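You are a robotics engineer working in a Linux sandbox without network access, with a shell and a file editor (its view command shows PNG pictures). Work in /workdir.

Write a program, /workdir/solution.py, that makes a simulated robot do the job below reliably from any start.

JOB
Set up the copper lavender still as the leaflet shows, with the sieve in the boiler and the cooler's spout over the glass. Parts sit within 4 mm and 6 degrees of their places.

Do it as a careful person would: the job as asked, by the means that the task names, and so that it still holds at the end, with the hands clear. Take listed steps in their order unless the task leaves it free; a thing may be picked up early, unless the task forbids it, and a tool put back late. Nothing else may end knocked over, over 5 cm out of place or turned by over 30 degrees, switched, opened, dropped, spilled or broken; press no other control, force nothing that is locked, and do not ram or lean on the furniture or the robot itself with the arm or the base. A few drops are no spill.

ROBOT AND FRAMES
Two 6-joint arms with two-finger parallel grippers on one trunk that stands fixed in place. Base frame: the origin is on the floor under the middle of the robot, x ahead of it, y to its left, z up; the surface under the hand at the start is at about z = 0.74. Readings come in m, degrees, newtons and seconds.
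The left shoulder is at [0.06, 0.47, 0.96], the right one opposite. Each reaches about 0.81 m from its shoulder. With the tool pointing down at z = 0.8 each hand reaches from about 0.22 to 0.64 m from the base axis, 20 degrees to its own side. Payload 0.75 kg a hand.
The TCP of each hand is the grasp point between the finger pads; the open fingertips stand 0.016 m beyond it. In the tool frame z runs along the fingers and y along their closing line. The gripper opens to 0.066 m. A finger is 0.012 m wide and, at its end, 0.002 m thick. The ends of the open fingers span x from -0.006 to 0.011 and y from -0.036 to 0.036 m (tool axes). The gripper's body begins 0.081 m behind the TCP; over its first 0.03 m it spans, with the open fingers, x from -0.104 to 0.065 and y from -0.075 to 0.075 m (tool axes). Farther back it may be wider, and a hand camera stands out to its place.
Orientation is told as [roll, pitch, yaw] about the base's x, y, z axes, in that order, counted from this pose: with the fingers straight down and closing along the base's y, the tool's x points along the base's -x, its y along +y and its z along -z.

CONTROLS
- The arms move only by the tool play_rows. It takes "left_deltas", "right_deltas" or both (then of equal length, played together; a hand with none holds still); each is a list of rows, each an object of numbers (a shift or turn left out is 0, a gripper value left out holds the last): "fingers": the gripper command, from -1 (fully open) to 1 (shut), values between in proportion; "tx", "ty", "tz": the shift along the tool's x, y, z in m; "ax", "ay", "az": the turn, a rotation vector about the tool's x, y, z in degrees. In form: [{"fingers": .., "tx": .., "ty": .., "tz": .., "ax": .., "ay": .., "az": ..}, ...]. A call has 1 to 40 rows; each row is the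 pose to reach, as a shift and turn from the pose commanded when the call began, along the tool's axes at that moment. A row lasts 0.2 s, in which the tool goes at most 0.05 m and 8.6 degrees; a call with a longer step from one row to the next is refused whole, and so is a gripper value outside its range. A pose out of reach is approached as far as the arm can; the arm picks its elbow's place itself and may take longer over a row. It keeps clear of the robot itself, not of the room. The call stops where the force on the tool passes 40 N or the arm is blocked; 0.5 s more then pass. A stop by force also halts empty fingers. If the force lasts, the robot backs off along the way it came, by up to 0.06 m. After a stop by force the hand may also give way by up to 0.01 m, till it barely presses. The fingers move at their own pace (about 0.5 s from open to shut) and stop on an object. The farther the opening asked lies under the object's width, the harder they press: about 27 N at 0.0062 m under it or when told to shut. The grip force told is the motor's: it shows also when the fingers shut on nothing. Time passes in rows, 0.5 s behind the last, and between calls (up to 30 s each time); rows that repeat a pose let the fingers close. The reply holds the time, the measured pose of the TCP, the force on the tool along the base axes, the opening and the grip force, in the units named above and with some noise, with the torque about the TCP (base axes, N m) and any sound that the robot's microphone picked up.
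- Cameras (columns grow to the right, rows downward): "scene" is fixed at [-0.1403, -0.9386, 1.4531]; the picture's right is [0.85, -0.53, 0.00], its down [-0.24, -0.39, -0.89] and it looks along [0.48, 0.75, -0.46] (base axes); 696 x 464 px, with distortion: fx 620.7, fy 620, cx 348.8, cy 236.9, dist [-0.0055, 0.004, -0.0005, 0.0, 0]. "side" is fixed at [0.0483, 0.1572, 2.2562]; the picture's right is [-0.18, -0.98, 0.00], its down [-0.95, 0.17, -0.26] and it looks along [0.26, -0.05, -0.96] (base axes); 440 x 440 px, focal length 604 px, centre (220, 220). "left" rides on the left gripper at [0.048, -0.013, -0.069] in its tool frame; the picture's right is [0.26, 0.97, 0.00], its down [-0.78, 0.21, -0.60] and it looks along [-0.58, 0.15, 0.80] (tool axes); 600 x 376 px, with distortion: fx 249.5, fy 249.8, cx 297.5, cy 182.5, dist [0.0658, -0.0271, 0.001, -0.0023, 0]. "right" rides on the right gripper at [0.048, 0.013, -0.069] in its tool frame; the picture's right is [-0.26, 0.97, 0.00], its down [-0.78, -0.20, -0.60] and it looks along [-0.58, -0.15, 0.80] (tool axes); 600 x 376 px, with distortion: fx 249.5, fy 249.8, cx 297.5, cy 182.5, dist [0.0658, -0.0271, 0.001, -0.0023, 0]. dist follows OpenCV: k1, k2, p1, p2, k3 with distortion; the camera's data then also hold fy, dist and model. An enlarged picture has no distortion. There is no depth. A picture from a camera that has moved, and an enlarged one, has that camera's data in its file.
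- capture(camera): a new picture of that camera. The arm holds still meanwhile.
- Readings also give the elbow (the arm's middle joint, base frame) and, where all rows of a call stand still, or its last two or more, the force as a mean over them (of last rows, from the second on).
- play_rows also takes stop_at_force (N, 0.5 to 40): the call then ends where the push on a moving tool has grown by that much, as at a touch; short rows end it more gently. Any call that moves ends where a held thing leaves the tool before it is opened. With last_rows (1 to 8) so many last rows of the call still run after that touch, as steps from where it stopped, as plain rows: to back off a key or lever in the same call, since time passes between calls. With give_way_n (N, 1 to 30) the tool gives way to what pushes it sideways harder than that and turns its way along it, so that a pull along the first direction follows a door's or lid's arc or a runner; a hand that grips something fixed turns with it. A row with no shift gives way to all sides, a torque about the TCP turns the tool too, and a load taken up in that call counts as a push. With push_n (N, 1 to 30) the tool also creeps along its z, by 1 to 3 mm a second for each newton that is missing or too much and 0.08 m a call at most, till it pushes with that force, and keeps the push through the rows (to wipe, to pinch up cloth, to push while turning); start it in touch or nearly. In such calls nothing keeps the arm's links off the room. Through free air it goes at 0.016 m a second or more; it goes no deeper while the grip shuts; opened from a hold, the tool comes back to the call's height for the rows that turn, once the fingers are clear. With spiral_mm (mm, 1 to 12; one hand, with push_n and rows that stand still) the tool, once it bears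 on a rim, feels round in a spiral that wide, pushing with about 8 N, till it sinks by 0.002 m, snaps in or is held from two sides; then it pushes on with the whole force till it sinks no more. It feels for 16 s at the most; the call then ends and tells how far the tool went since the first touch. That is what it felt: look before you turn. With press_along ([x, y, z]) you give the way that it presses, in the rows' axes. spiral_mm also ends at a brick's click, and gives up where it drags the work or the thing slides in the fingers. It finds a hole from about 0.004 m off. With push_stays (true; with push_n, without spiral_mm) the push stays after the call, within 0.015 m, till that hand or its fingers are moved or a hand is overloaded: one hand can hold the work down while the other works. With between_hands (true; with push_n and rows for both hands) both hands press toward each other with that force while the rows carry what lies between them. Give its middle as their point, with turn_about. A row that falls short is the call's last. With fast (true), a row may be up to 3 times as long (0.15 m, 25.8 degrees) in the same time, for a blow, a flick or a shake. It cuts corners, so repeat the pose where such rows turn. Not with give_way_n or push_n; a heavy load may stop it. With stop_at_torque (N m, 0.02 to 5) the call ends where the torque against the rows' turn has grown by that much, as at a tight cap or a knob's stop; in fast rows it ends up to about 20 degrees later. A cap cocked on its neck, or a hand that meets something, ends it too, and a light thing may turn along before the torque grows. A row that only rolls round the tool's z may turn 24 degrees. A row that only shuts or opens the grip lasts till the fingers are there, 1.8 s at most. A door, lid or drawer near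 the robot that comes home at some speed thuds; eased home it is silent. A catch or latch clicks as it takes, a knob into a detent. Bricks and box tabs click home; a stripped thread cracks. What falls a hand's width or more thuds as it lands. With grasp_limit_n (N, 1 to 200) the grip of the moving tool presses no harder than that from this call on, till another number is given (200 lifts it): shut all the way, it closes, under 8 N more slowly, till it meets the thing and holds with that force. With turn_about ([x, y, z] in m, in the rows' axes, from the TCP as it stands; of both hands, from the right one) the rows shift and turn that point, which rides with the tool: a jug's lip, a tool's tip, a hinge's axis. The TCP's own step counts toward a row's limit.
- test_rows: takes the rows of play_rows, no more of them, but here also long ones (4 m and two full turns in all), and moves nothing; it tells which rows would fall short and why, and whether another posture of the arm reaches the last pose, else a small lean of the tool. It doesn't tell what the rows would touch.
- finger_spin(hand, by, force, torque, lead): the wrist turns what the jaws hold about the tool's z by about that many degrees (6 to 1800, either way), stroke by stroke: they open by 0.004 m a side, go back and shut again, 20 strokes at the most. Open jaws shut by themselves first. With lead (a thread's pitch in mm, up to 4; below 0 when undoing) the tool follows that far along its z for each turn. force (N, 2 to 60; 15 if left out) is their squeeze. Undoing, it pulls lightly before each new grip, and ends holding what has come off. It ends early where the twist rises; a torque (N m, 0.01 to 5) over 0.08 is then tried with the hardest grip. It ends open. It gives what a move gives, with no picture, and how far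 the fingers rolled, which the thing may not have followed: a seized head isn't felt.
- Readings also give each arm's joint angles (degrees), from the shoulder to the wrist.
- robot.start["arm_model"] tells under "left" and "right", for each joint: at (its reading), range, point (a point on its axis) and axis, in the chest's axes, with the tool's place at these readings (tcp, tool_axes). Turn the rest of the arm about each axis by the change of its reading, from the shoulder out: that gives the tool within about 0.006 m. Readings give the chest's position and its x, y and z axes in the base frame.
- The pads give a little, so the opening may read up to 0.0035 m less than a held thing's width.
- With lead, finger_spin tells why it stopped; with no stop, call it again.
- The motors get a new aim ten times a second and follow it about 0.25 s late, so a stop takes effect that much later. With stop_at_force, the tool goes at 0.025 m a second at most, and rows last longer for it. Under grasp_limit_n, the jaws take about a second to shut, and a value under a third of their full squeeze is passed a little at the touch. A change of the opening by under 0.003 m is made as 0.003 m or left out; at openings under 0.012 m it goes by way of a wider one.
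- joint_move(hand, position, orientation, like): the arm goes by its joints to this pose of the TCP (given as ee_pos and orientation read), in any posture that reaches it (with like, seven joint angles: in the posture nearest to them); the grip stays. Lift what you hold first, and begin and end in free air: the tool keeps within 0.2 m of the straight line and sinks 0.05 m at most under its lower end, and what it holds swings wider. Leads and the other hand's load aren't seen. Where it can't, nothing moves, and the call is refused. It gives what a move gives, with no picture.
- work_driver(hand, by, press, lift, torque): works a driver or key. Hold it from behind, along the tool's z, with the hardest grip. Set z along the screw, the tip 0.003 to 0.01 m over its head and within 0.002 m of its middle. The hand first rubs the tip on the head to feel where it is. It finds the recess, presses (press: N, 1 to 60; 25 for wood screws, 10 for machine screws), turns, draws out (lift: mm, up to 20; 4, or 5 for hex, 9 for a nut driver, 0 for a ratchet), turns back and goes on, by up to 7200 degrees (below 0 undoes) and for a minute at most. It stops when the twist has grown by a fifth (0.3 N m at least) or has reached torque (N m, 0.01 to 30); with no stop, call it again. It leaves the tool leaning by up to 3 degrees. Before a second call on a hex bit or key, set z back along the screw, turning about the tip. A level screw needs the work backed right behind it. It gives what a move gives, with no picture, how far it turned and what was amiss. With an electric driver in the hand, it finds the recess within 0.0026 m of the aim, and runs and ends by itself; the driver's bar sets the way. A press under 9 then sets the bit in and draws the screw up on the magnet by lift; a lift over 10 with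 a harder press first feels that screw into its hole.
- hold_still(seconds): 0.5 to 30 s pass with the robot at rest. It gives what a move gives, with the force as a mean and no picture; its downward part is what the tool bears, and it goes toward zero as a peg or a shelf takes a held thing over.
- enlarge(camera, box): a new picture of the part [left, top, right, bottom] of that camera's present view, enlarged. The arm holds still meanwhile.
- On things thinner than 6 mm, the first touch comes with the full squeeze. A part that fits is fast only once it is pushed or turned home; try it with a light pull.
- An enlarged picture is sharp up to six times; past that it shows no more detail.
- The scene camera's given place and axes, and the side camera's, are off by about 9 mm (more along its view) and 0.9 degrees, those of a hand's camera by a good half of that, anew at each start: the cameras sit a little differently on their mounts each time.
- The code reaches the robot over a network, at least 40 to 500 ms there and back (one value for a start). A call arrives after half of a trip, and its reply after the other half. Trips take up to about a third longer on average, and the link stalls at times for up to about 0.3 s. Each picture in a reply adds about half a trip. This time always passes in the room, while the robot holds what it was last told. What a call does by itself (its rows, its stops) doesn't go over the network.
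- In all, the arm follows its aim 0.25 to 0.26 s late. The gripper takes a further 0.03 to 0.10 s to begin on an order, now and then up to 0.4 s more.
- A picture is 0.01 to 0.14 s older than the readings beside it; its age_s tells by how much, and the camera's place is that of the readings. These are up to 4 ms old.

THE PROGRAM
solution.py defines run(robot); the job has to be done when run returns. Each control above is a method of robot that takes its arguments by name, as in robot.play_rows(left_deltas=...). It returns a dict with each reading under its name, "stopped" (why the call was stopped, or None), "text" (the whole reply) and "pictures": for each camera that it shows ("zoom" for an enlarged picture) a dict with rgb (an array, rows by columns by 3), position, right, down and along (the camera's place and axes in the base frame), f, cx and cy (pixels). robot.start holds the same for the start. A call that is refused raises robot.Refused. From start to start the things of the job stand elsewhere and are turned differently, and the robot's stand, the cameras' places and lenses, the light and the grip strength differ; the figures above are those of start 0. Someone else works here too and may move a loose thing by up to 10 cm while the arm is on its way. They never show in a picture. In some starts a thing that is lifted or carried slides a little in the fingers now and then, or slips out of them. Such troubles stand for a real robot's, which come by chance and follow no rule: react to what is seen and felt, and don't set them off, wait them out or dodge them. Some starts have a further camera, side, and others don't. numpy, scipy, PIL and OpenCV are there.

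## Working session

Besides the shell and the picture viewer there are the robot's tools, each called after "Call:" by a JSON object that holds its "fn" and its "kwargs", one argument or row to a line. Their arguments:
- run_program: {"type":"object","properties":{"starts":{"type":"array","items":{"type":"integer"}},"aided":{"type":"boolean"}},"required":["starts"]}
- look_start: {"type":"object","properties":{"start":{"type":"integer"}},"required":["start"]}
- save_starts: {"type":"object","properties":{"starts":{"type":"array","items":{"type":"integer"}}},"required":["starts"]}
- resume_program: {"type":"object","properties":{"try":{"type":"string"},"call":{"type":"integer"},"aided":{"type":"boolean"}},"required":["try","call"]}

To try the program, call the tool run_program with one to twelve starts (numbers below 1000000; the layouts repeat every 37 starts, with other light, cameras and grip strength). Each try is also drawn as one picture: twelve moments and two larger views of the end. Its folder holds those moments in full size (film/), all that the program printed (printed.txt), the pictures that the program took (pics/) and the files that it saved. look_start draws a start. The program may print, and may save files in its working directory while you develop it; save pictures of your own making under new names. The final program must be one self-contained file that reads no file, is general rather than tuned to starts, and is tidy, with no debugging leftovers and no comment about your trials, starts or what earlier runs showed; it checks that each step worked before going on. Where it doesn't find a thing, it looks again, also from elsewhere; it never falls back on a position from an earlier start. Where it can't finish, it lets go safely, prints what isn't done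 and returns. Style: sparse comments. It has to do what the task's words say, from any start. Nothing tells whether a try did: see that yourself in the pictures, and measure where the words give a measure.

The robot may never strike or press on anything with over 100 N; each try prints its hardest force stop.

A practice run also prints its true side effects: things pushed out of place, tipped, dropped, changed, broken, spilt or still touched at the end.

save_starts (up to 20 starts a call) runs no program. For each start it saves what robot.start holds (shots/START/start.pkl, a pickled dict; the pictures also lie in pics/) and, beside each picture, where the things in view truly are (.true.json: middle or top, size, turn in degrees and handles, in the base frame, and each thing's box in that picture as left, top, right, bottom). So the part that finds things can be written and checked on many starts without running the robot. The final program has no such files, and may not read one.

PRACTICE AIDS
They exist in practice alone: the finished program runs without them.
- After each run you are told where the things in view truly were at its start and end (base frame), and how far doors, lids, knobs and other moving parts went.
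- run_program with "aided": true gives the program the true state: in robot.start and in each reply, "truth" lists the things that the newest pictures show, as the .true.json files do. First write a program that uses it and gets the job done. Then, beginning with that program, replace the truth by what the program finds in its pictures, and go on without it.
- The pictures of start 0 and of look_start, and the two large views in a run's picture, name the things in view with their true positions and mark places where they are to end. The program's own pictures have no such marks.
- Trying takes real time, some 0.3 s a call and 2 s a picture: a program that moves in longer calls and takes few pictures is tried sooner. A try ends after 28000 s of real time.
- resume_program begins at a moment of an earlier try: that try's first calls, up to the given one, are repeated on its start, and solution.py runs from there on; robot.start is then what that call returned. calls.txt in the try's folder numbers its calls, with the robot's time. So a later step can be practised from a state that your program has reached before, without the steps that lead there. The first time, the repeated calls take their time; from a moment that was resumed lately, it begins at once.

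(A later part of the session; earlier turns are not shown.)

View /workdir/view/a.png

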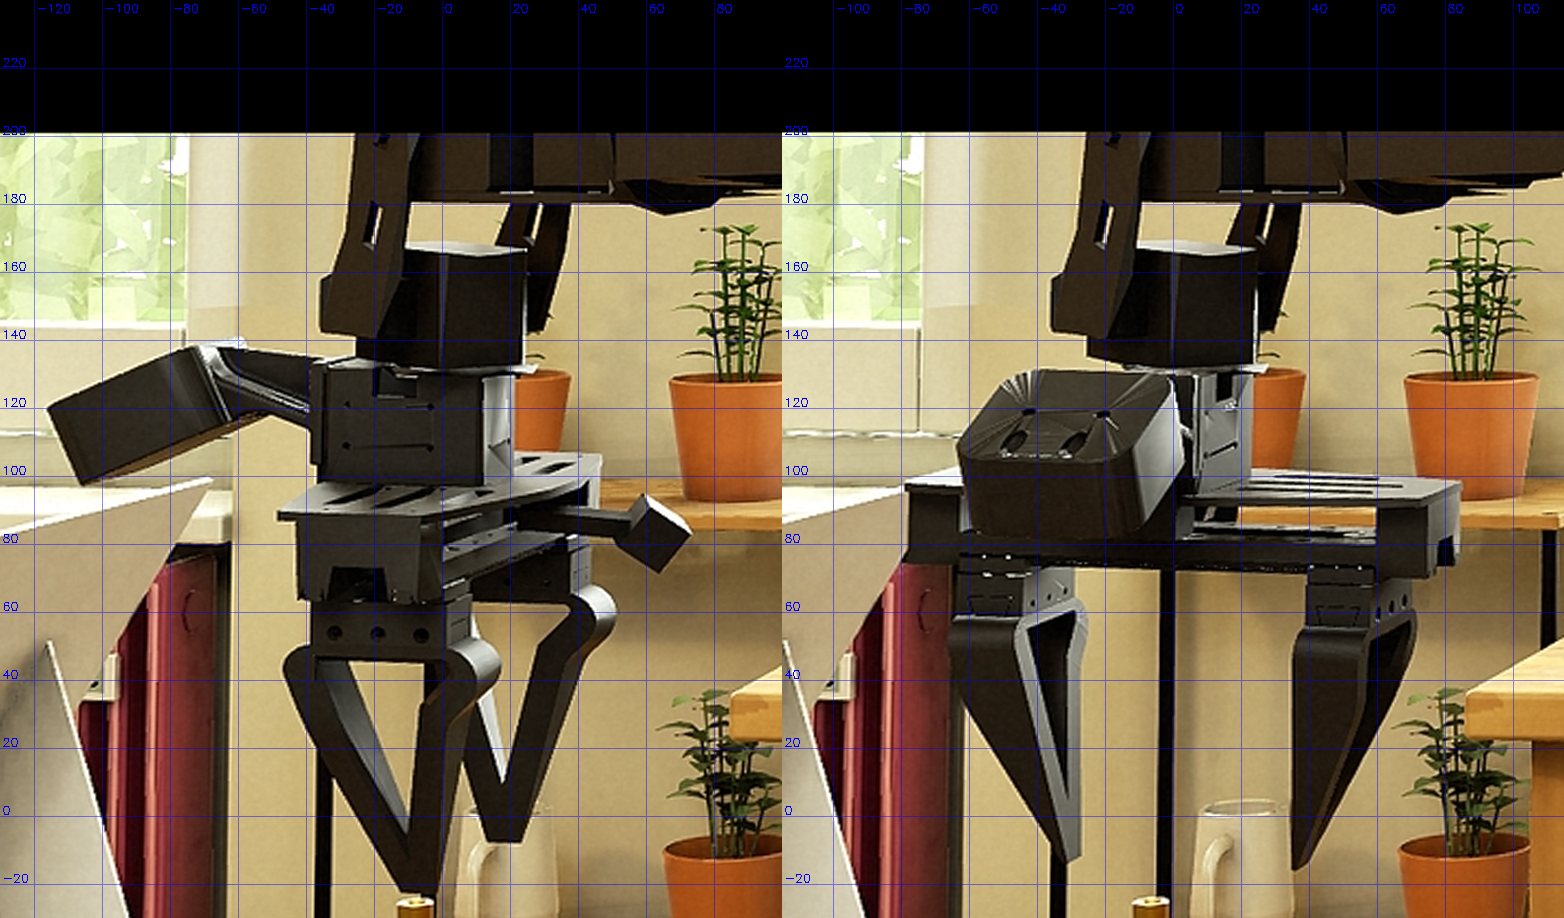

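View /workdir/view/b.png

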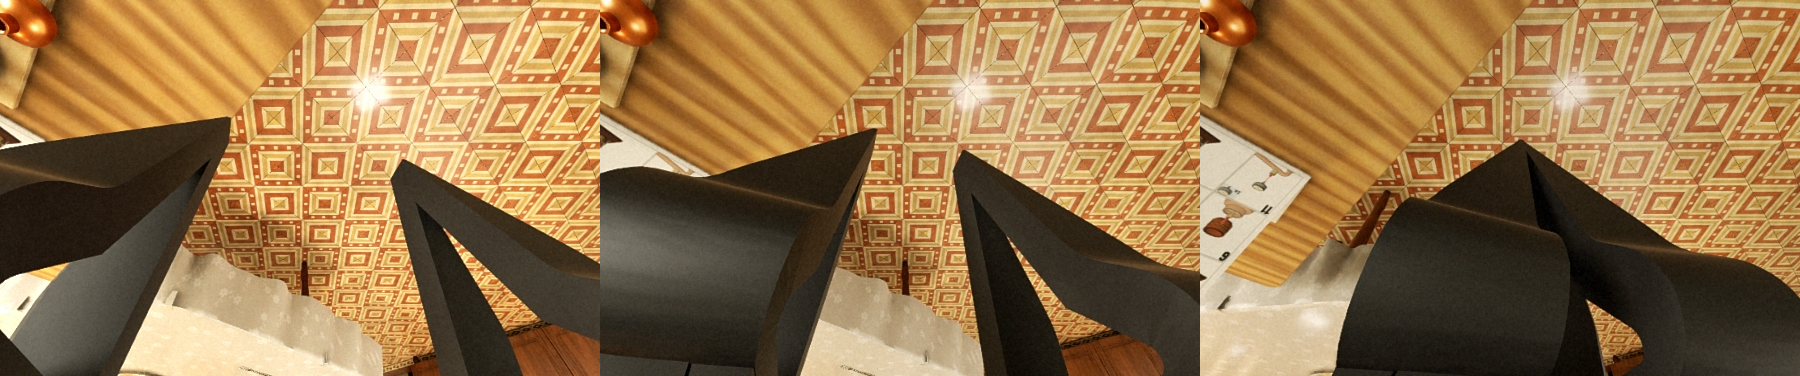

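```bash
cd /workdir; ls; ls src tools runs view; wc -l src/* tools/*; cat src/a_geom.py
```

```text
pics
runs
shots
solution.py
src
start0
tools
view
runs:
003_start0
004_start0
005_start0
005_start15
005_start19
005_start2
005_start27
005_start8
006_start0
006_start12
006_start5

src:
a_geom.py
b_shapes.py
c_vision.py
d_arm.py

tools:
build.py
cal1.py
dev.py
errmodel.py
handdata.py
head0.py
hp.pkl
hp2.pkl
kin0.py
m1.pkl
m1.py
m2.py
modelfit.py
mont.py
r1.py
r2.py
spec0.py
spec1.py
spec2.py
spec3.py
truth.py
zooms.py

view:
a.png
b.png
   295 src/a_geom.py
     1 src/b_shapes.py
   235 src/c_vision.py
    49 src/d_arm.py
     7 tools/build.py
    17 tools/cal1.py
    38 tools/dev.py
    31 tools/errmodel.py
    26 tools/handdata.py
    20 tools/head0.py
    28 tools/hp.pkl
    17 tools/hp2.pkl
    18 tools/kin0.py
   164 tools/m1.pkl
    12 tools/m1.py
    23 tools/m2.py
   138 tools/modelfit.py
    11 tools/mont.py
    12 tools/r1.py
    16 tools/r2.py
    15 tools/spec0.py
    29 tools/spec1.py
    15 tools/spec2.py
    30 tools/spec3.py
     9 tools/truth.py
    20 tools/zooms.py
  1276 total
import math

import cv2
import numpy as np
from scipy.spatial import ConvexHull
from scipy.spatial.transform import Rotation

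MM = 1e-3
DEG = math.pi / 180
EX, EY, EZ = np.eye(3)


# ---------------------------------------------------------------- poses

def unit(v):
    v = np.asarray(v, float)
    return v / np.maximum(np.linalg.norm(v, axis=-1, keepdims=True), 1e-12)


def norm(v):
    return np.linalg.norm(v, axis=-1)


def turn(v):
    return Rotation.from_rotvec(v).as_matrix()


def turn_of(R):
    return Rotation.from_matrix(R[..., :3, :3]).as_rotvec()


def pose(p=(0, 0, 0), R=np.eye(3)):
    p, R = np.asarray(p, float), np.asarray(R, float)
    T = np.zeros(np.broadcast_shapes(p.shape[:-1], R.shape[:-2]) + (4, 4))
    T[..., :3, :3], T[..., :3, 3], T[..., 3, 3] = R, p, 1
    return T


def inverse(T):
    Rt = np.swapaxes(T[..., :3, :3], -1, -2)
    return pose(-(Rt @ T[..., :3, 3:])[..., 0], Rt)


def carry(T, P):
    """Points P moved by the pose (or each of the poses) T."""
    P = np.asarray(P, float)
    if P.ndim == 1:
        return T[..., :3, :3] @ P + T[..., :3, 3]
    return P @ np.swapaxes(T[..., :3, :3], -1, -2) + T[..., None, :3, 3]


def shifted(T, v):
    return pose(v) @ T


def nudged(T, d, pivot=np.zeros(3)):
    """T shifted by d[:3] and turned by d[3:] about its own point `pivot`."""
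    R = turn(d[3:]) @ T[:3, :3]
    return pose(carry(T, pivot) + d[:3] - R @ pivot, R)


def difference(A, B, pivot=np.zeros(3)):
    """The nudge that takes B to A."""
    return np.r_[carry(A, pivot) - carry(B, pivot), turn_of(A[:3, :3] @ B[:3, :3].T)]


def swing(a, b):
    """The smallest rotation that takes direction a to direction b."""
    c = np.cross(a, b)
    if norm(c) < 1e-9 and a @ b < 0:
        return turn(math.pi * unit(np.cross(a, EX if abs(a[0]) < 0.9 else EY)))
    return turn(unit(c) * math.atan2(norm(c), a @ b))


def angle(a, b):
    return math.atan2(norm(np.cross(a, b)), np.dot(a, b))


# ---------------------------------------------------------------- solids
# outline() gives edge points, their tangents and outward normals, and which of them
# are outer contours; blocks() tells which sight lines are cut.

class Turned:
    """A solid of revolution. Profile in mm, anticlockwise; a third entry 0 marks a blended corner."""

    def __init__(self, profile, at=(0, 0, 0), paint=None, drawn=True, step=1.5):
        self.at, self.paint, self.drawn = np.array(at) * MM, paint, drawn
        self.a = a = np.array([p[:2] for p in profile], float) * MM
        self.e = e = np.roll(a, -1, 0) - a
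        self.n = n = unit(np.c_[e[:, 1], -e[:, 0]])
        self.centre = self.at + EZ * (a[:, 1].max() + a[:, 1].min()) / 2
        self.radius = norm(a - [0, self.centre[2] - self.at[2]]).max()
        rings, walls = [], []
        for i, p in enumerate(profile):
            if p[0] > 0:
                k = max(10, int(2 * math.pi * round(p[0]) / step / 1.5))
                sharp = p[2] if len(p) > 2 else 1
                rings += [(i, 2 * math.pi * (j + 0.37 * i) / k, sharp) for j in range(k)]
            if abs(n[i, 0]) > 0.1 and a[i, 0] + e[i, 0] / 2 > 1e-6:
                k = int(norm(e[i]) / MM / step + 0.3)
                walls += [(i, (j + 0.5) / k, side) for j in range(k) for side in (-1, 1)]
        self.rings, self.walls = np.array(rings), np.array(walls).reshape(-1, 3)
        self.table = None

    def lift(self, rz, phi):
        return np.c_[rz[:, 0] * np.cos(phi), rz[:, 0] * np.sin(phi), rz[:, 1]]

    def outline(self, eye):
        eye = eye - self.at
        i, phi, sharp = self.rings[:, 0].astype(int), self.rings[:, 1], self.rings[:, 2] > 0
        P = self.lift(self.a[i], phi)
        n1, n2 = self.lift(self.n[i - 1], phi), self.lift(self.n[i], phi)
        f1, f2 = ((eye - P) * n1).sum(1) > 0, ((eye - P) * n2).sum(1) > 0
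        convex = (self.n[i - 1] * self.e[i]).sum(1) < 0
        rim = (f1 != f2) & convex
        ok = rim | (f1 & f2 & sharp)
        D = np.c_[-np.sin(phi), np.cos(phi), 0 * phi]
        j = self.walls[:, 0].astype(int)
        rz, n = self.a[j] + self.walls[:, 1:2] * self.e[j], self.n[j]
        c = (n[:, 0] * rz[:, 0] - n[:, 1] * (eye[2] - rz[:, 1])) / (n[:, 0] * math.hypot(*eye[:2]) + 1e-12)
        psi = math.atan2(eye[1], eye[0]) + self.walls[:, 2] * np.arccos(np.clip(c, -1, 1))
        seen = (np.abs(c) < 0.97) & (n[:, 0] > 0)
        return (np.r_[P, self.lift(rz, psi)] + self.at, np.r_[D, unit(self.lift(self.e[j], psi))],
                np.r_[unit(n1 + n2), self.lift(n, psi)], np.r_[rim, seen], np.r_[ok, seen])

    def blocks(self, P, eye):
        o, d = P - self.at, eye - P
        nr, nz = self.n[:, 0] + 1e-4 * (self.n[:, 0] == 0), self.n[:, 1]
        g = (nr * self.a[:, 0] + nz * self.a[:, 1]) - np.outer(o[:, 2], nz)
        h = np.outer(d[:, 2], nz)
        A = np.outer((d[:, :2] ** 2).sum(1), nr ** 2) - h * h
        B = np.outer((o[:, :2] * d[:, :2]).sum(1), nr ** 2) + g * h
        C = np.outer((o[:, :2] ** 2).sum(1), nr ** 2) - g * g
        disc = B * B - A * C
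        root, hit = np.sqrt(np.maximum(disc, 0)), False
        for sign in (-1, 1):
            t = (-B + sign * root) / (A + 1e-30)
            r, z = (g - h * t) / nr, o[:, 2:] + d[:, 2:] * t
            s = ((r - self.a[:, 0]) * self.e[:, 0] + (z - self.a[:, 1]) * self.e[:, 1]) / (self.e ** 2).sum(1)
            hit = hit | ((disc > 0) & (t > 0) & (t < 1) & (s >= 0) & (s <= 1) & (r > 1e-6))
        return hit.any(1)

    def distance(self, P):
        cell, pad = 0.4 * MM, 60 * MM
        low = self.a[:, 1].min() - pad
        if self.table is None:
            r, z = np.meshgrid(np.arange(0, self.a[:, 0].max() + pad, cell),
                               np.arange(low, self.a[:, 1].max() + pad, cell), indexing="ij")
            gap, inside = np.full(r.shape, 1.0), np.zeros(r.shape, bool)
            for (r0, z0), (er, ez) in zip(self.a, self.e):
                if r0 + er / 2 > 1e-6:
                    s = np.clip(((r - r0) * er + (z - z0) * ez) / (er * er + ez * ez), 0, 1)
                    gap = np.minimum(gap, np.hypot(r - r0 - s * er, z - z0 - s * ez))
                    inside ^= ((z0 > z) != (z0 + ez > z)) & (r < r0 + er * (z - z0) / (ez or 1))
            self.table = np.where(inside, -gap, gap)
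        Q = P - self.at
        i = np.minimum(np.hypot(Q[:, 0], Q[:, 1]) / cell + 0.5, self.table.shape[0] - 1)
        j = np.clip((Q[:, 2] - low) / cell + 0.5, 0, self.table.shape[1] - 1)
        return self.table[i.astype(int), j.astype(int)]

    def skin(self, step):
        rz = np.concatenate([a + np.outer(np.arange(k) / k, e) for a, e in zip(self.a, self.e)
                             for k in [int(norm(e) / step) + 1] if a[0] + e[0] / 2 > 1e-6])
        counts = (2 * math.pi * rz[:, 0] / step).astype(int) + 1
        phi = np.concatenate([2 * math.pi * np.arange(k) / k for k in counts])
        return self.lift(np.repeat(rz, counts, 0), phi) + self.at


class Pipe:
    """A round tube along a line of points (mm)."""

    def __init__(self, points, r, paint=None, drawn=True, step=1.5):
        points = np.array(points, float)
        s = np.r_[0, np.cumsum(norm(np.diff(points, axis=0)))]
        at = np.linspace(0, s[-1], int(round(s[-1] / step / 2)) * 2 + 1)
        self.line = np.stack([np.interp(at, s, c) for c in points.T], 1) * MM
        self.along = unit(np.gradient(self.line, axis=0))
        self.r, self.paint, self.drawn = r * MM, paint, drawn
        self.beads = self.line[::max(1, int(0.7 * r / step))]
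        self.centre = (self.line.max(0) + self.line.min(0)) / 2
        self.radius = norm(self.line - self.centre).max() + self.r

    def outline(self, eye):
        v = eye - self.line
        across = v - self.along * (v * self.along).sum(1, keepdims=True)
        c = np.minimum(self.r / norm(across), 1)[:, None]
        side = unit(np.cross(self.along, across)) * np.sqrt(1 - c * c)
        N = np.r_[unit(across) * c + side, unit(across) * c - side]
        ok = np.tile(norm(across) > 0.4 * norm(v), 2)
        return np.tile(self.line, (2, 1)) + self.r * N, np.tile(self.along, (2, 1)), N, ok, ok

    def blocks(self, P, eye):
        d, b = unit(P - eye), self.beads - eye
        t = d @ b.T
        return (((b * b).sum(1) - t * t < self.r ** 2) & (t > 0) & (t < norm(P - eye)[:, None])).any(1)

    def distance(self, P):
        d2 = (P * P).sum(1)[:, None] - 2 * P @ self.beads.T + (self.beads ** 2).sum(1)
        return np.sqrt(np.maximum(d2.min(1), 0)) - self.r

    def skin(self, step):
        k = max(1, int(step / norm(self.line[1] - self.line[0])))
        line, along = self.line[::k], self.along[::k]
        u = unit(np.cross(along, unit([0.31, 0.83, 0.46])))
        v = np.cross(along, u)
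        return np.concatenate([line + self.r * (u * math.cos(a) + v * math.sin(a))
                               for a in np.arange(0, 360, 60) * DEG])


class Hull:
    """The convex hull of some corners (mm)."""

    def __init__(self, corners, paint=None, drawn=True, step=3.0):
        self.corners = V = np.array(corners, float) * MM
        self.paint, self.drawn = paint, drawn
        hull = ConvexHull(V)
        self.faces = hull.simplices
        self.planes = np.unique(hull.equations.round(7), axis=0)
        self.centre = (V.max(0) + V.min(0)) / 2
        self.radius = norm(V - self.centre).max()
        rows = []
        for f, others in enumerate(hull.neighbors if drawn else []):
            for k, g in enumerate(others):
                n1, n2 = hull.equations[f, :3], hull.equations[g, :3]
                if f < g and n1 @ n2 < 0.999:
                    a, b = V[np.delete(hull.simplices[f], k)]
                    m = int(norm(b - a) / MM / step) + 1
                    rows += [np.r_[a + (b - a) * (j + 0.5) / m, unit(b - a), n1, n2] for j in range(m)]
        self.edges = np.array(rows).reshape(-1, 4, 3).transpose(1, 0, 2)

    def outline(self, eye):
        P, D, n1, n2 = self.edges
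        f1, f2 = ((eye - P) * n1).sum(1) > 0, ((eye - P) * n2).sum(1) > 0
        return P, D, unit(n1 + n2), f1 != f2, (f1 != f2) | (f1 & f2 & ((n1 * n2).sum(1) < 0.8))

    def blocks(self, P, eye):
        g = P @ self.planes[:, :3].T + self.planes[:, 3]
        h = (eye - P) @ self.planes[:, :3].T + 1e-15
        t = -g / h
        enter, leave = np.where(h < 0, t, 0).max(1), np.where(h > 0, t, 1).min(1)
        return np.maximum(enter, 0) < np.minimum(leave, 1)

    def distance(self, P):
        return (P @ self.planes[:, :3].T + self.planes[:, 3]).max(1)

    def skin(self, step):
        out = []
        for a, b, c in self.corners[self.faces]:
            k = int(max(norm(b - a), norm(c - a), norm(c - b)) / step * 2) + 1
            i, j = np.nonzero(np.add.outer(np.arange(k + 1), np.arange(k + 1)) <= k)
            out.append(a + np.outer(i / k, b - a) + np.outer(j / k, c - a))
        return np.r_[self.corners, thinned(np.concatenate(out), step)]


def box(xs, ys, zs, **kw):
    return Hull([(x, y, z) for x in xs for y in ys for z in zs], **kw)


def thinned(P, step):
    return P[np.unique(np.round(P / step).astype(int), axis=0, return_index=True)[1]]


class Shape:
    def __init__(self, *solids):
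        self.solids = solids
        lo = np.min([s.centre - s.radius for s in solids], 0)
        hi = np.max([s.centre + s.radius for s in solids], 0)
        self.centre = (lo + hi) / 2
        self.radius = max(norm(s.centre - self.centre) + s.radius for s in solids)
        self.skins = {}

    def blocks(self, P, eye):
        out = np.zeros(len(P), bool)
        d = P - eye
        length = norm(d)
        for s in self.solids:
            c = s.centre - eye
            t = np.clip(d @ c / length ** 2, 0, 1)
            near = (norm(d * t[:, None] - c) < s.radius) & ~out
            if near.any():
                out[near] = s.blocks(P[near], eye)
        return out

    def distance(self, P, far=0.05):
        out = np.full(len(P), far)
        for s in self.solids:
            near = ((P - s.centre) ** 2).sum(1) < (s.radius + far) ** 2
            if near.any():
                out[near] = np.minimum(out[near], s.distance(P[near]))
        return out

    def skin(self, step):
        if step not in self.skins:
            self.skins[step] = np.concatenate([s.skin(step) for s in self.solids])
        return self.skins[step]
```

```bash
cd /workdir; cat src/b_shapes.py src/c_vision.py src/d_arm.py
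```

```text
# ---------------------------------------------------------------- the kit
# ---------------------------------------------------------------- fitting shapes to pictures

def spread(shift, tilt, spin=None, height=None):
    """A covariance for a nudge, from deviations in mm and degrees."""
    height = shift if height is None else height
    spin = tilt if spin is None else spin
    return np.diag(np.r_[np.array([shift, shift, height]) * MM, np.array([tilt, tilt, spin]) * DEG] ** 2)


class Frame:
    """A pose within a parent frame, with how well it is known."""

    def __init__(self, T, parent=None, cov=None, pivot=np.zeros(3)):
        self.T, self.parent, self.cov, self.pivot = T, parent, cov, pivot

    def world(self):
        return self.T if self.parent is None else self.parent.world() @ self.T

    def chain(self):
        return [self] + (self.parent.chain() if self.parent else [])

    def slopes(self, P, G):
        """How G . P changes as this frame is nudged, for world points P that ride with it."""
        R = self.parent.world()[:3, :3] if self.parent else np.eye(3)
        return np.c_[G @ R, np.cross(P - carry(self.world(), self.pivot), G) @ R]


class Body(Frame):
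    def __init__(self, name, shape, T, parent=None, cov=None):
        super().__init__(T, parent, cov, shape.centre)
        self.name, self.shape = name, shape

    def centre(self):
        return carry(self.world(), self.shape.centre)


def camera_pose(pic):
    R = np.stack([pic["right"], pic["down"], pic["along"]], 1)
    return pose(pic["position"], Rotation.from_matrix(R).as_matrix())


class View:
    """One picture, taken by the camera at `frame`."""

    def __init__(self, pic, frame):
        self.frame, self.rgb = frame, np.asarray(pic["rgb"])
        self.f = np.array([pic["f"], pic.get("fy", pic["f"])])
        self.c = np.array([pic["cx"], pic["cy"]]) - PIXEL_ORIGIN
        self.dist = np.array(pic.get("dist", np.zeros(5)), float)
        self.size = np.array(self.rgb.shape[1::-1])
        self.smooth = cv2.GaussianBlur(self.rgb.astype(np.float32), (0, 0), 0.7)
        gx = cv2.Scharr(self.smooth, -1, 1, 0, scale=1 / 32)
        gy = cv2.Scharr(self.smooth, -1, 0, 1, scale=1 / 32)
        self.tensor = np.dstack([(gx * gx).sum(2), (gx * gy).sum(2), (gy * gy).sum(2)])
        self.screens = []

    def eye(self):
        return self.frame.world()[:3, 3]

    def project(self, P):
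        Q = carry(inverse(self.frame.world()), P)
        xy = np.clip(Q[..., :2] / np.maximum(Q[..., 2:], 1e-3), -1.6, 1.6)
        x, y = xy[..., 0], xy[..., 1]
        k1, k2, p1, p2, k3 = self.dist
        r2 = np.minimum(x * x + y * y, 2.6)
        s = 1 + r2 * (k1 + r2 * (k2 + r2 * k3))
        xy = np.stack([x * s + 2 * p1 * x * y + p2 * (r2 + 2 * x * x),
                       y * s + p1 * (r2 + 2 * y * y) + 2 * p2 * x * y], -1)
        return np.where(Q[..., 2:] > 0.01, xy * self.f + self.c, -1e4)

    def inside(self, uv, margin=3):
        return ((uv > margin) & (uv < self.size - 1 - margin)).all(-1)

    def sample(self, image, uv):
        uv = uv.astype(np.float32).reshape(len(uv), -1, 2)
        return cv2.remap(image, uv, None, cv2.INTER_LINEAR, borderMode=cv2.BORDER_REPLICATE)

    def hidden(self, P, bodies):
        out, eye = np.zeros(len(P), bool), self.eye()
        for b in list(bodies) + self.screens:
            Ti, live = inverse(b.world()), ~out
            if live.any():
                out[live] = b.shape.blocks(carry(Ti, P[live]), carry(Ti, eye))
        return out


PIXEL_ORIGIN = 0.5


class Edges:
    """The edge points that a body should show in a view, and the picture's edges near each."""

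    def __init__(self, view, body, others, reach, spacing=3.0):
        self.view, self.body = view, body
        W, eye = body.world(), view.eye()
        rows, first = [], 0
        for k, s in enumerate(body.shape.solids):
            if s.drawn:
                P, D, N, rim, ok = s.outline(carry(inverse(W), eye))
                rows.append(np.c_[P, D, N, rim, first + np.arange(len(P)), np.full(len(P), k)][ok])
                first += len(P)
        rows = np.concatenate(rows)
        P, D, N = carry(W, rows[:, :3]), rows[:, 3:6] @ W[:3, :3].T, rows[:, 6:9] @ W[:3, :3].T
        uv = view.project(P)
        t = view.project(P + 1e-4 * D) - uv
        keep = np.nonzero(view.inside(uv) & (norm(np.cross(D, unit(P - eye))) > 0.15))[0]
        self.expected = len(keep)
        if len(keep):
            lifted = P[keep] + 0.3 * MM * N[keep] + 1.2 * MM * unit(eye - P[keep])
            keep = keep[~view.hidden(lifted, [body] + [b for b in others if b is not body])]
        if len(keep):
            keep = keep[np.argsort(-rows[keep, 9], kind="stable")]
            cells = np.floor(uv[keep] / spacing).astype(int) @ [1, 4096]
            keep = keep[np.unique(cells, return_index=True)[1]]
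        self.P, self.uv, self.rim = P[keep], uv[keep], rows[keep, 9] > 0
        self.index, self.solid = rows[keep, 10].astype(int), rows[keep, 11].astype(int)
        self.count = len(keep)
        if not self.count:
            return
        n = unit(t[keep])[:, ::-1] * [1, -1]
        G = np.stack([((view.project(self.P + 1e-5 * e) - self.uv) * n).sum(1) / 1e-5 for e in np.eye(3)], 1)
        sign = np.where((G * N[keep]).sum(1) < 0, -1.0, 1.0)[:, None]
        self.n, self.G = n * sign, G * sign
        self.read(reach)

    def read(self, reach):
        self.reach = reach = int(reach)
        steps = np.arange(-reach - 1, reach + 2)
        at = self.uv[:, None] + steps[:, None] * self.n[:, None]
        J = self.view.sample(self.view.tensor, at)
        nx, ny = self.n[:, :1], self.n[:, 1:]
        across = np.maximum(J[..., 0] * nx * nx + 2 * J[..., 1] * nx * ny + J[..., 2] * ny * ny, 0)
        g = np.sqrt(across)
        a, b, c = g[:, :-2], g[:, 1:-1], g[:, 2:]
        aligned = (across / (J[..., 0] + J[..., 2] + 1.0))[:, 1:-1] ** 6
        peak = (b > a) & (b >= c) & self.view.inside(at[:, 1:-1], 1)
        bend = np.maximum(2 * b - a - c, 1e-6)
        self.strength = np.where(peak, aligned * b * b / (b * b + 50) * bend / (bend + 0.6), 0)
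        self.offset = steps[1:-1] + np.where(peak, 0.5 * (c - a) / bend, 0)

    def slopes(self, free):
        mine, cameras = self.body.chain(), self.view.frame.chain()
        return np.concatenate([((f in mine) - (f in cameras)) * f.slopes(self.P, self.G) for f in free], 1)

    def support(self, width=0.9):
        """For each point, how clear an edge lies on it (0 to 1)."""
        if not self.count:
            return np.zeros(0)
        return (self.strength * np.exp(-0.5 * (self.offset / width) ** 2)).max(1)


def stacked_cov(free):
    C = np.zeros((6 * len(free), 6 * len(free)))
    for k, f in enumerate(free):
        C[6 * k:6 * k + 6, 6 * k:6 * k + 6] = f.cov + 1e-14 * np.eye(6)
    return C


def search(J, strength, weight, L, start, rng):
    """The likeliest nudge within the prior (L L') by repeated sampling; J gives pixels per nudge."""
    reach = strength.shape[1] // 2
    A = J @ L
    scale = np.linalg.svd(A, compute_uv=False)[0] / math.sqrt(len(A))
    rows = np.arange(len(A)) * strength.shape[1]
    H = A.T @ A / len(A)
    z = np.r_[np.zeros((1, len(L))), rng.standard_normal((2500, len(L)))]
    shift = J @ start
    width = float(np.clip(scale / 3, 1.0, 5.0))
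    while True:
        k = np.arange(-int(2.5 * width), int(2.5 * width) + 1)
        table = np.zeros_like(strength)
        padded = np.pad(strength, ((0, 0), (k[-1], k[-1])))
        for j in k:
            np.maximum(table, padded[:, k[-1] + j:][:, :table.shape[1]] * math.exp(-0.5 * (j / width) ** 2), out=table)
        table[:, [0, -1]] = 0
        table = (table * weight[:, None]).astype(np.float32).ravel()
        step = np.linalg.cholesky(np.linalg.inv(np.eye(len(L)) * 2 + H * (3 / width ** 2)))
        for _ in range(3):
            at = np.clip(z @ A.T + shift + reach + 0.5, 0, 2 * reach).astype(np.int32) + rows
            score = table[at].sum(1) * 0.35 - 0.5 * (z * z).sum(1)
            best = z[np.argsort(-score)[:40]]
            z = np.r_[best, np.repeat(best, 20, 0) + rng.standard_normal((800, len(L))) @ step.T]
        if width <= 1.0:
            return start + L @ best[0]
        width = max(1.0, width / 1.8)


def fit(views, bodies, free, others=(), wide=True, rounds=3, keep=True):
    """Moves the frames in `free` till the bodies' edges lie on the pictures'. Returns the edges."""
    rng = np.random.default_rng(0)
    prior, C = [f.T.copy() for f in free], stacked_cov(free)
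    info, L = np.linalg.inv(C), np.linalg.cholesky(C)
    scene = list(bodies) + [b for b in others if b not in bodies]
    H = info
    for k in range(rounds + 1):
        edges = [e for v in views for b in bodies for e in [Edges(v, b, scene, 4)] if e.count]
        if not edges or k == rounds:
            break
        J = np.concatenate([e.slopes(free) for e in edges])
        back = np.concatenate([difference(T, f.T, f.pivot) for T, f in zip(prior, free)])
        d = np.zeros(len(C))
        weight = np.concatenate([np.where(e.rim, 1.0, 0.7) for e in edges])
        if wide and k == 0:
            reach = np.clip(3 * np.percentile(norm(J @ L), 90) + 3, 5, 90)
            for e in edges:
                e.read(reach)
        strength = np.concatenate([e.strength for e in edges])
        offset = np.concatenate([e.offset for e in edges])
        if wide and k == 0:
            pick = rng.permutation(len(J))[:500]
            d = search(J[pick], strength[pick], weight[pick] * len(J) / len(pick), L, back, rng)
        top = np.argsort(-strength * np.exp(-0.5 * ((offset - (J @ d)[:, None]) / 3) ** 2), 1)[:, :3]
        strength, offset = np.take_along_axis(strength, top, 1), np.take_along_axis(offset, top, 1)
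        for width in (1.6, 1.3, 1.0, 1.0, 0.8, 0.8) if k < rounds - 1 else (1.0, 0.8, 0.7, 0.7, 0.7):
            p = strength * np.exp(-0.5 * ((offset - (J @ d)[:, None]) / width) ** 2)
            p *= (weight / (p.sum(1) + 0.15))[:, None] / EDGE_NOISE ** 2
            H = info + J.T @ (J * p.sum(1)[:, None])
            d = np.linalg.solve(H, info @ back + J.T @ (p * offset).sum(1))
        for i, f in enumerate(free):
            f.T = nudged(f.T, d[6 * i:6 * i + 6], f.pivot)
    if keep:
        C = np.linalg.inv(H)
        for i, f in enumerate(free):
            f.cov = C[6 * i:6 * i + 6, 6 * i:6 * i + 6]
    return edges


EDGE_NOISE = 1.5


def agreement(edges, body=None):
    """The mean edge support of a body's points, and their number."""
    s = [e.support() for e in edges if body is None or e.body is body]
    s = np.concatenate(s) if s else np.zeros(0)
    return (float(s.mean()) if len(s) else 0.0), len(s)
# ---------------------------------------------------------------- arm kinematics
# Joint vectors leave out the reading's idle third joint and count the left arm's rolls like the right's.

UPPER_ARM = np.array([0.0595, 0, 0.3])
FOREARM, WRIST_TO_TCP = 0.3, 0.1997
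JOINT_LOW = np.array([-170, -100, 22, -168, -100, -170]) * DEG
JOINT_HIGH = np.array([170, 67, 170, 168, 121, 170]) * DEG
FINGERS_DOWN = np.diag([-1.0, 1.0, -1.0])


def about(axis, a):
    a = np.asarray(a, float)
    i, j = (axis + 1) % 3, (axis + 2) % 3
    R = np.zeros(a.shape + (3, 3))
    R[..., axis, axis] = 1
    R[..., i, i] = R[..., j, j] = np.cos(a)
    R[..., j, i], R[..., i, j] = np.sin(a), -np.sin(a)
    return R


def links(shoulder, q):
    """Elbow, wrist and tool pose at the joints q."""
    R = about(2, q[..., 0]) @ about(1, q[..., 1])
    elbow = shoulder + R @ UPPER_ARM
    R = R @ about(1, q[..., 2])
    wrist = elbow + R[..., 2] * FOREARM
    R = R @ about(2, q[..., 3]) @ about(1, q[..., 4]) @ about(2, q[..., 5])
    return elbow, wrist, pose(wrist + R[..., 2] * WRIST_TO_TCP, R)


def joints_for(shoulder, T, flip=False):
    """Joints for the tool poses T and whether they are within reach; flip takes the wrist's other branch."""
    w = T[..., :3, 3] - WRIST_TO_TCP * T[..., :3, 2] - shoulder
    upper, lean = norm(UPPER_ARM), math.atan2(UPPER_ARM[0], UPPER_ARM[2])
    c = ((w * w).sum(-1) - upper ** 2 - FOREARM ** 2) / (2 * upper * FOREARM)
    bend = np.arccos(np.clip(c, -1, 1))
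    q1 = np.arctan2(w[..., 1], w[..., 0])
    q2 = (np.arctan2(norm(w[..., :2]), w[..., 2]) - lean
          - np.arctan2(FOREARM * np.sin(bend), upper + FOREARM * np.cos(bend)))
    M = np.swapaxes(about(2, q1) @ about(1, q2 + lean + bend), -1, -2) @ T[..., :3, :3]
    s = np.where(flip, -1.0, 1.0)
    q = np.stack([q1, q2, lean + bend, np.arctan2(s * M[..., 1, 2], s * M[..., 0, 2]),
                  s * np.arccos(np.clip(M[..., 2, 2], -1, 1)), np.arctan2(s * M[..., 2, 1], -s * M[..., 2, 0])], -1)
    return q, ((q > JOINT_LOW) & (q < JOINT_HIGH)).all(-1)


def hand_turn(heading, tilt, spin=0.0):
    """Tool axes with the fingers leaning from straight down towards `heading`."""
    return about(2, heading) @ about(1, -np.asarray(tilt)) @ about(2, spin) @ FINGERS_DOWN
```

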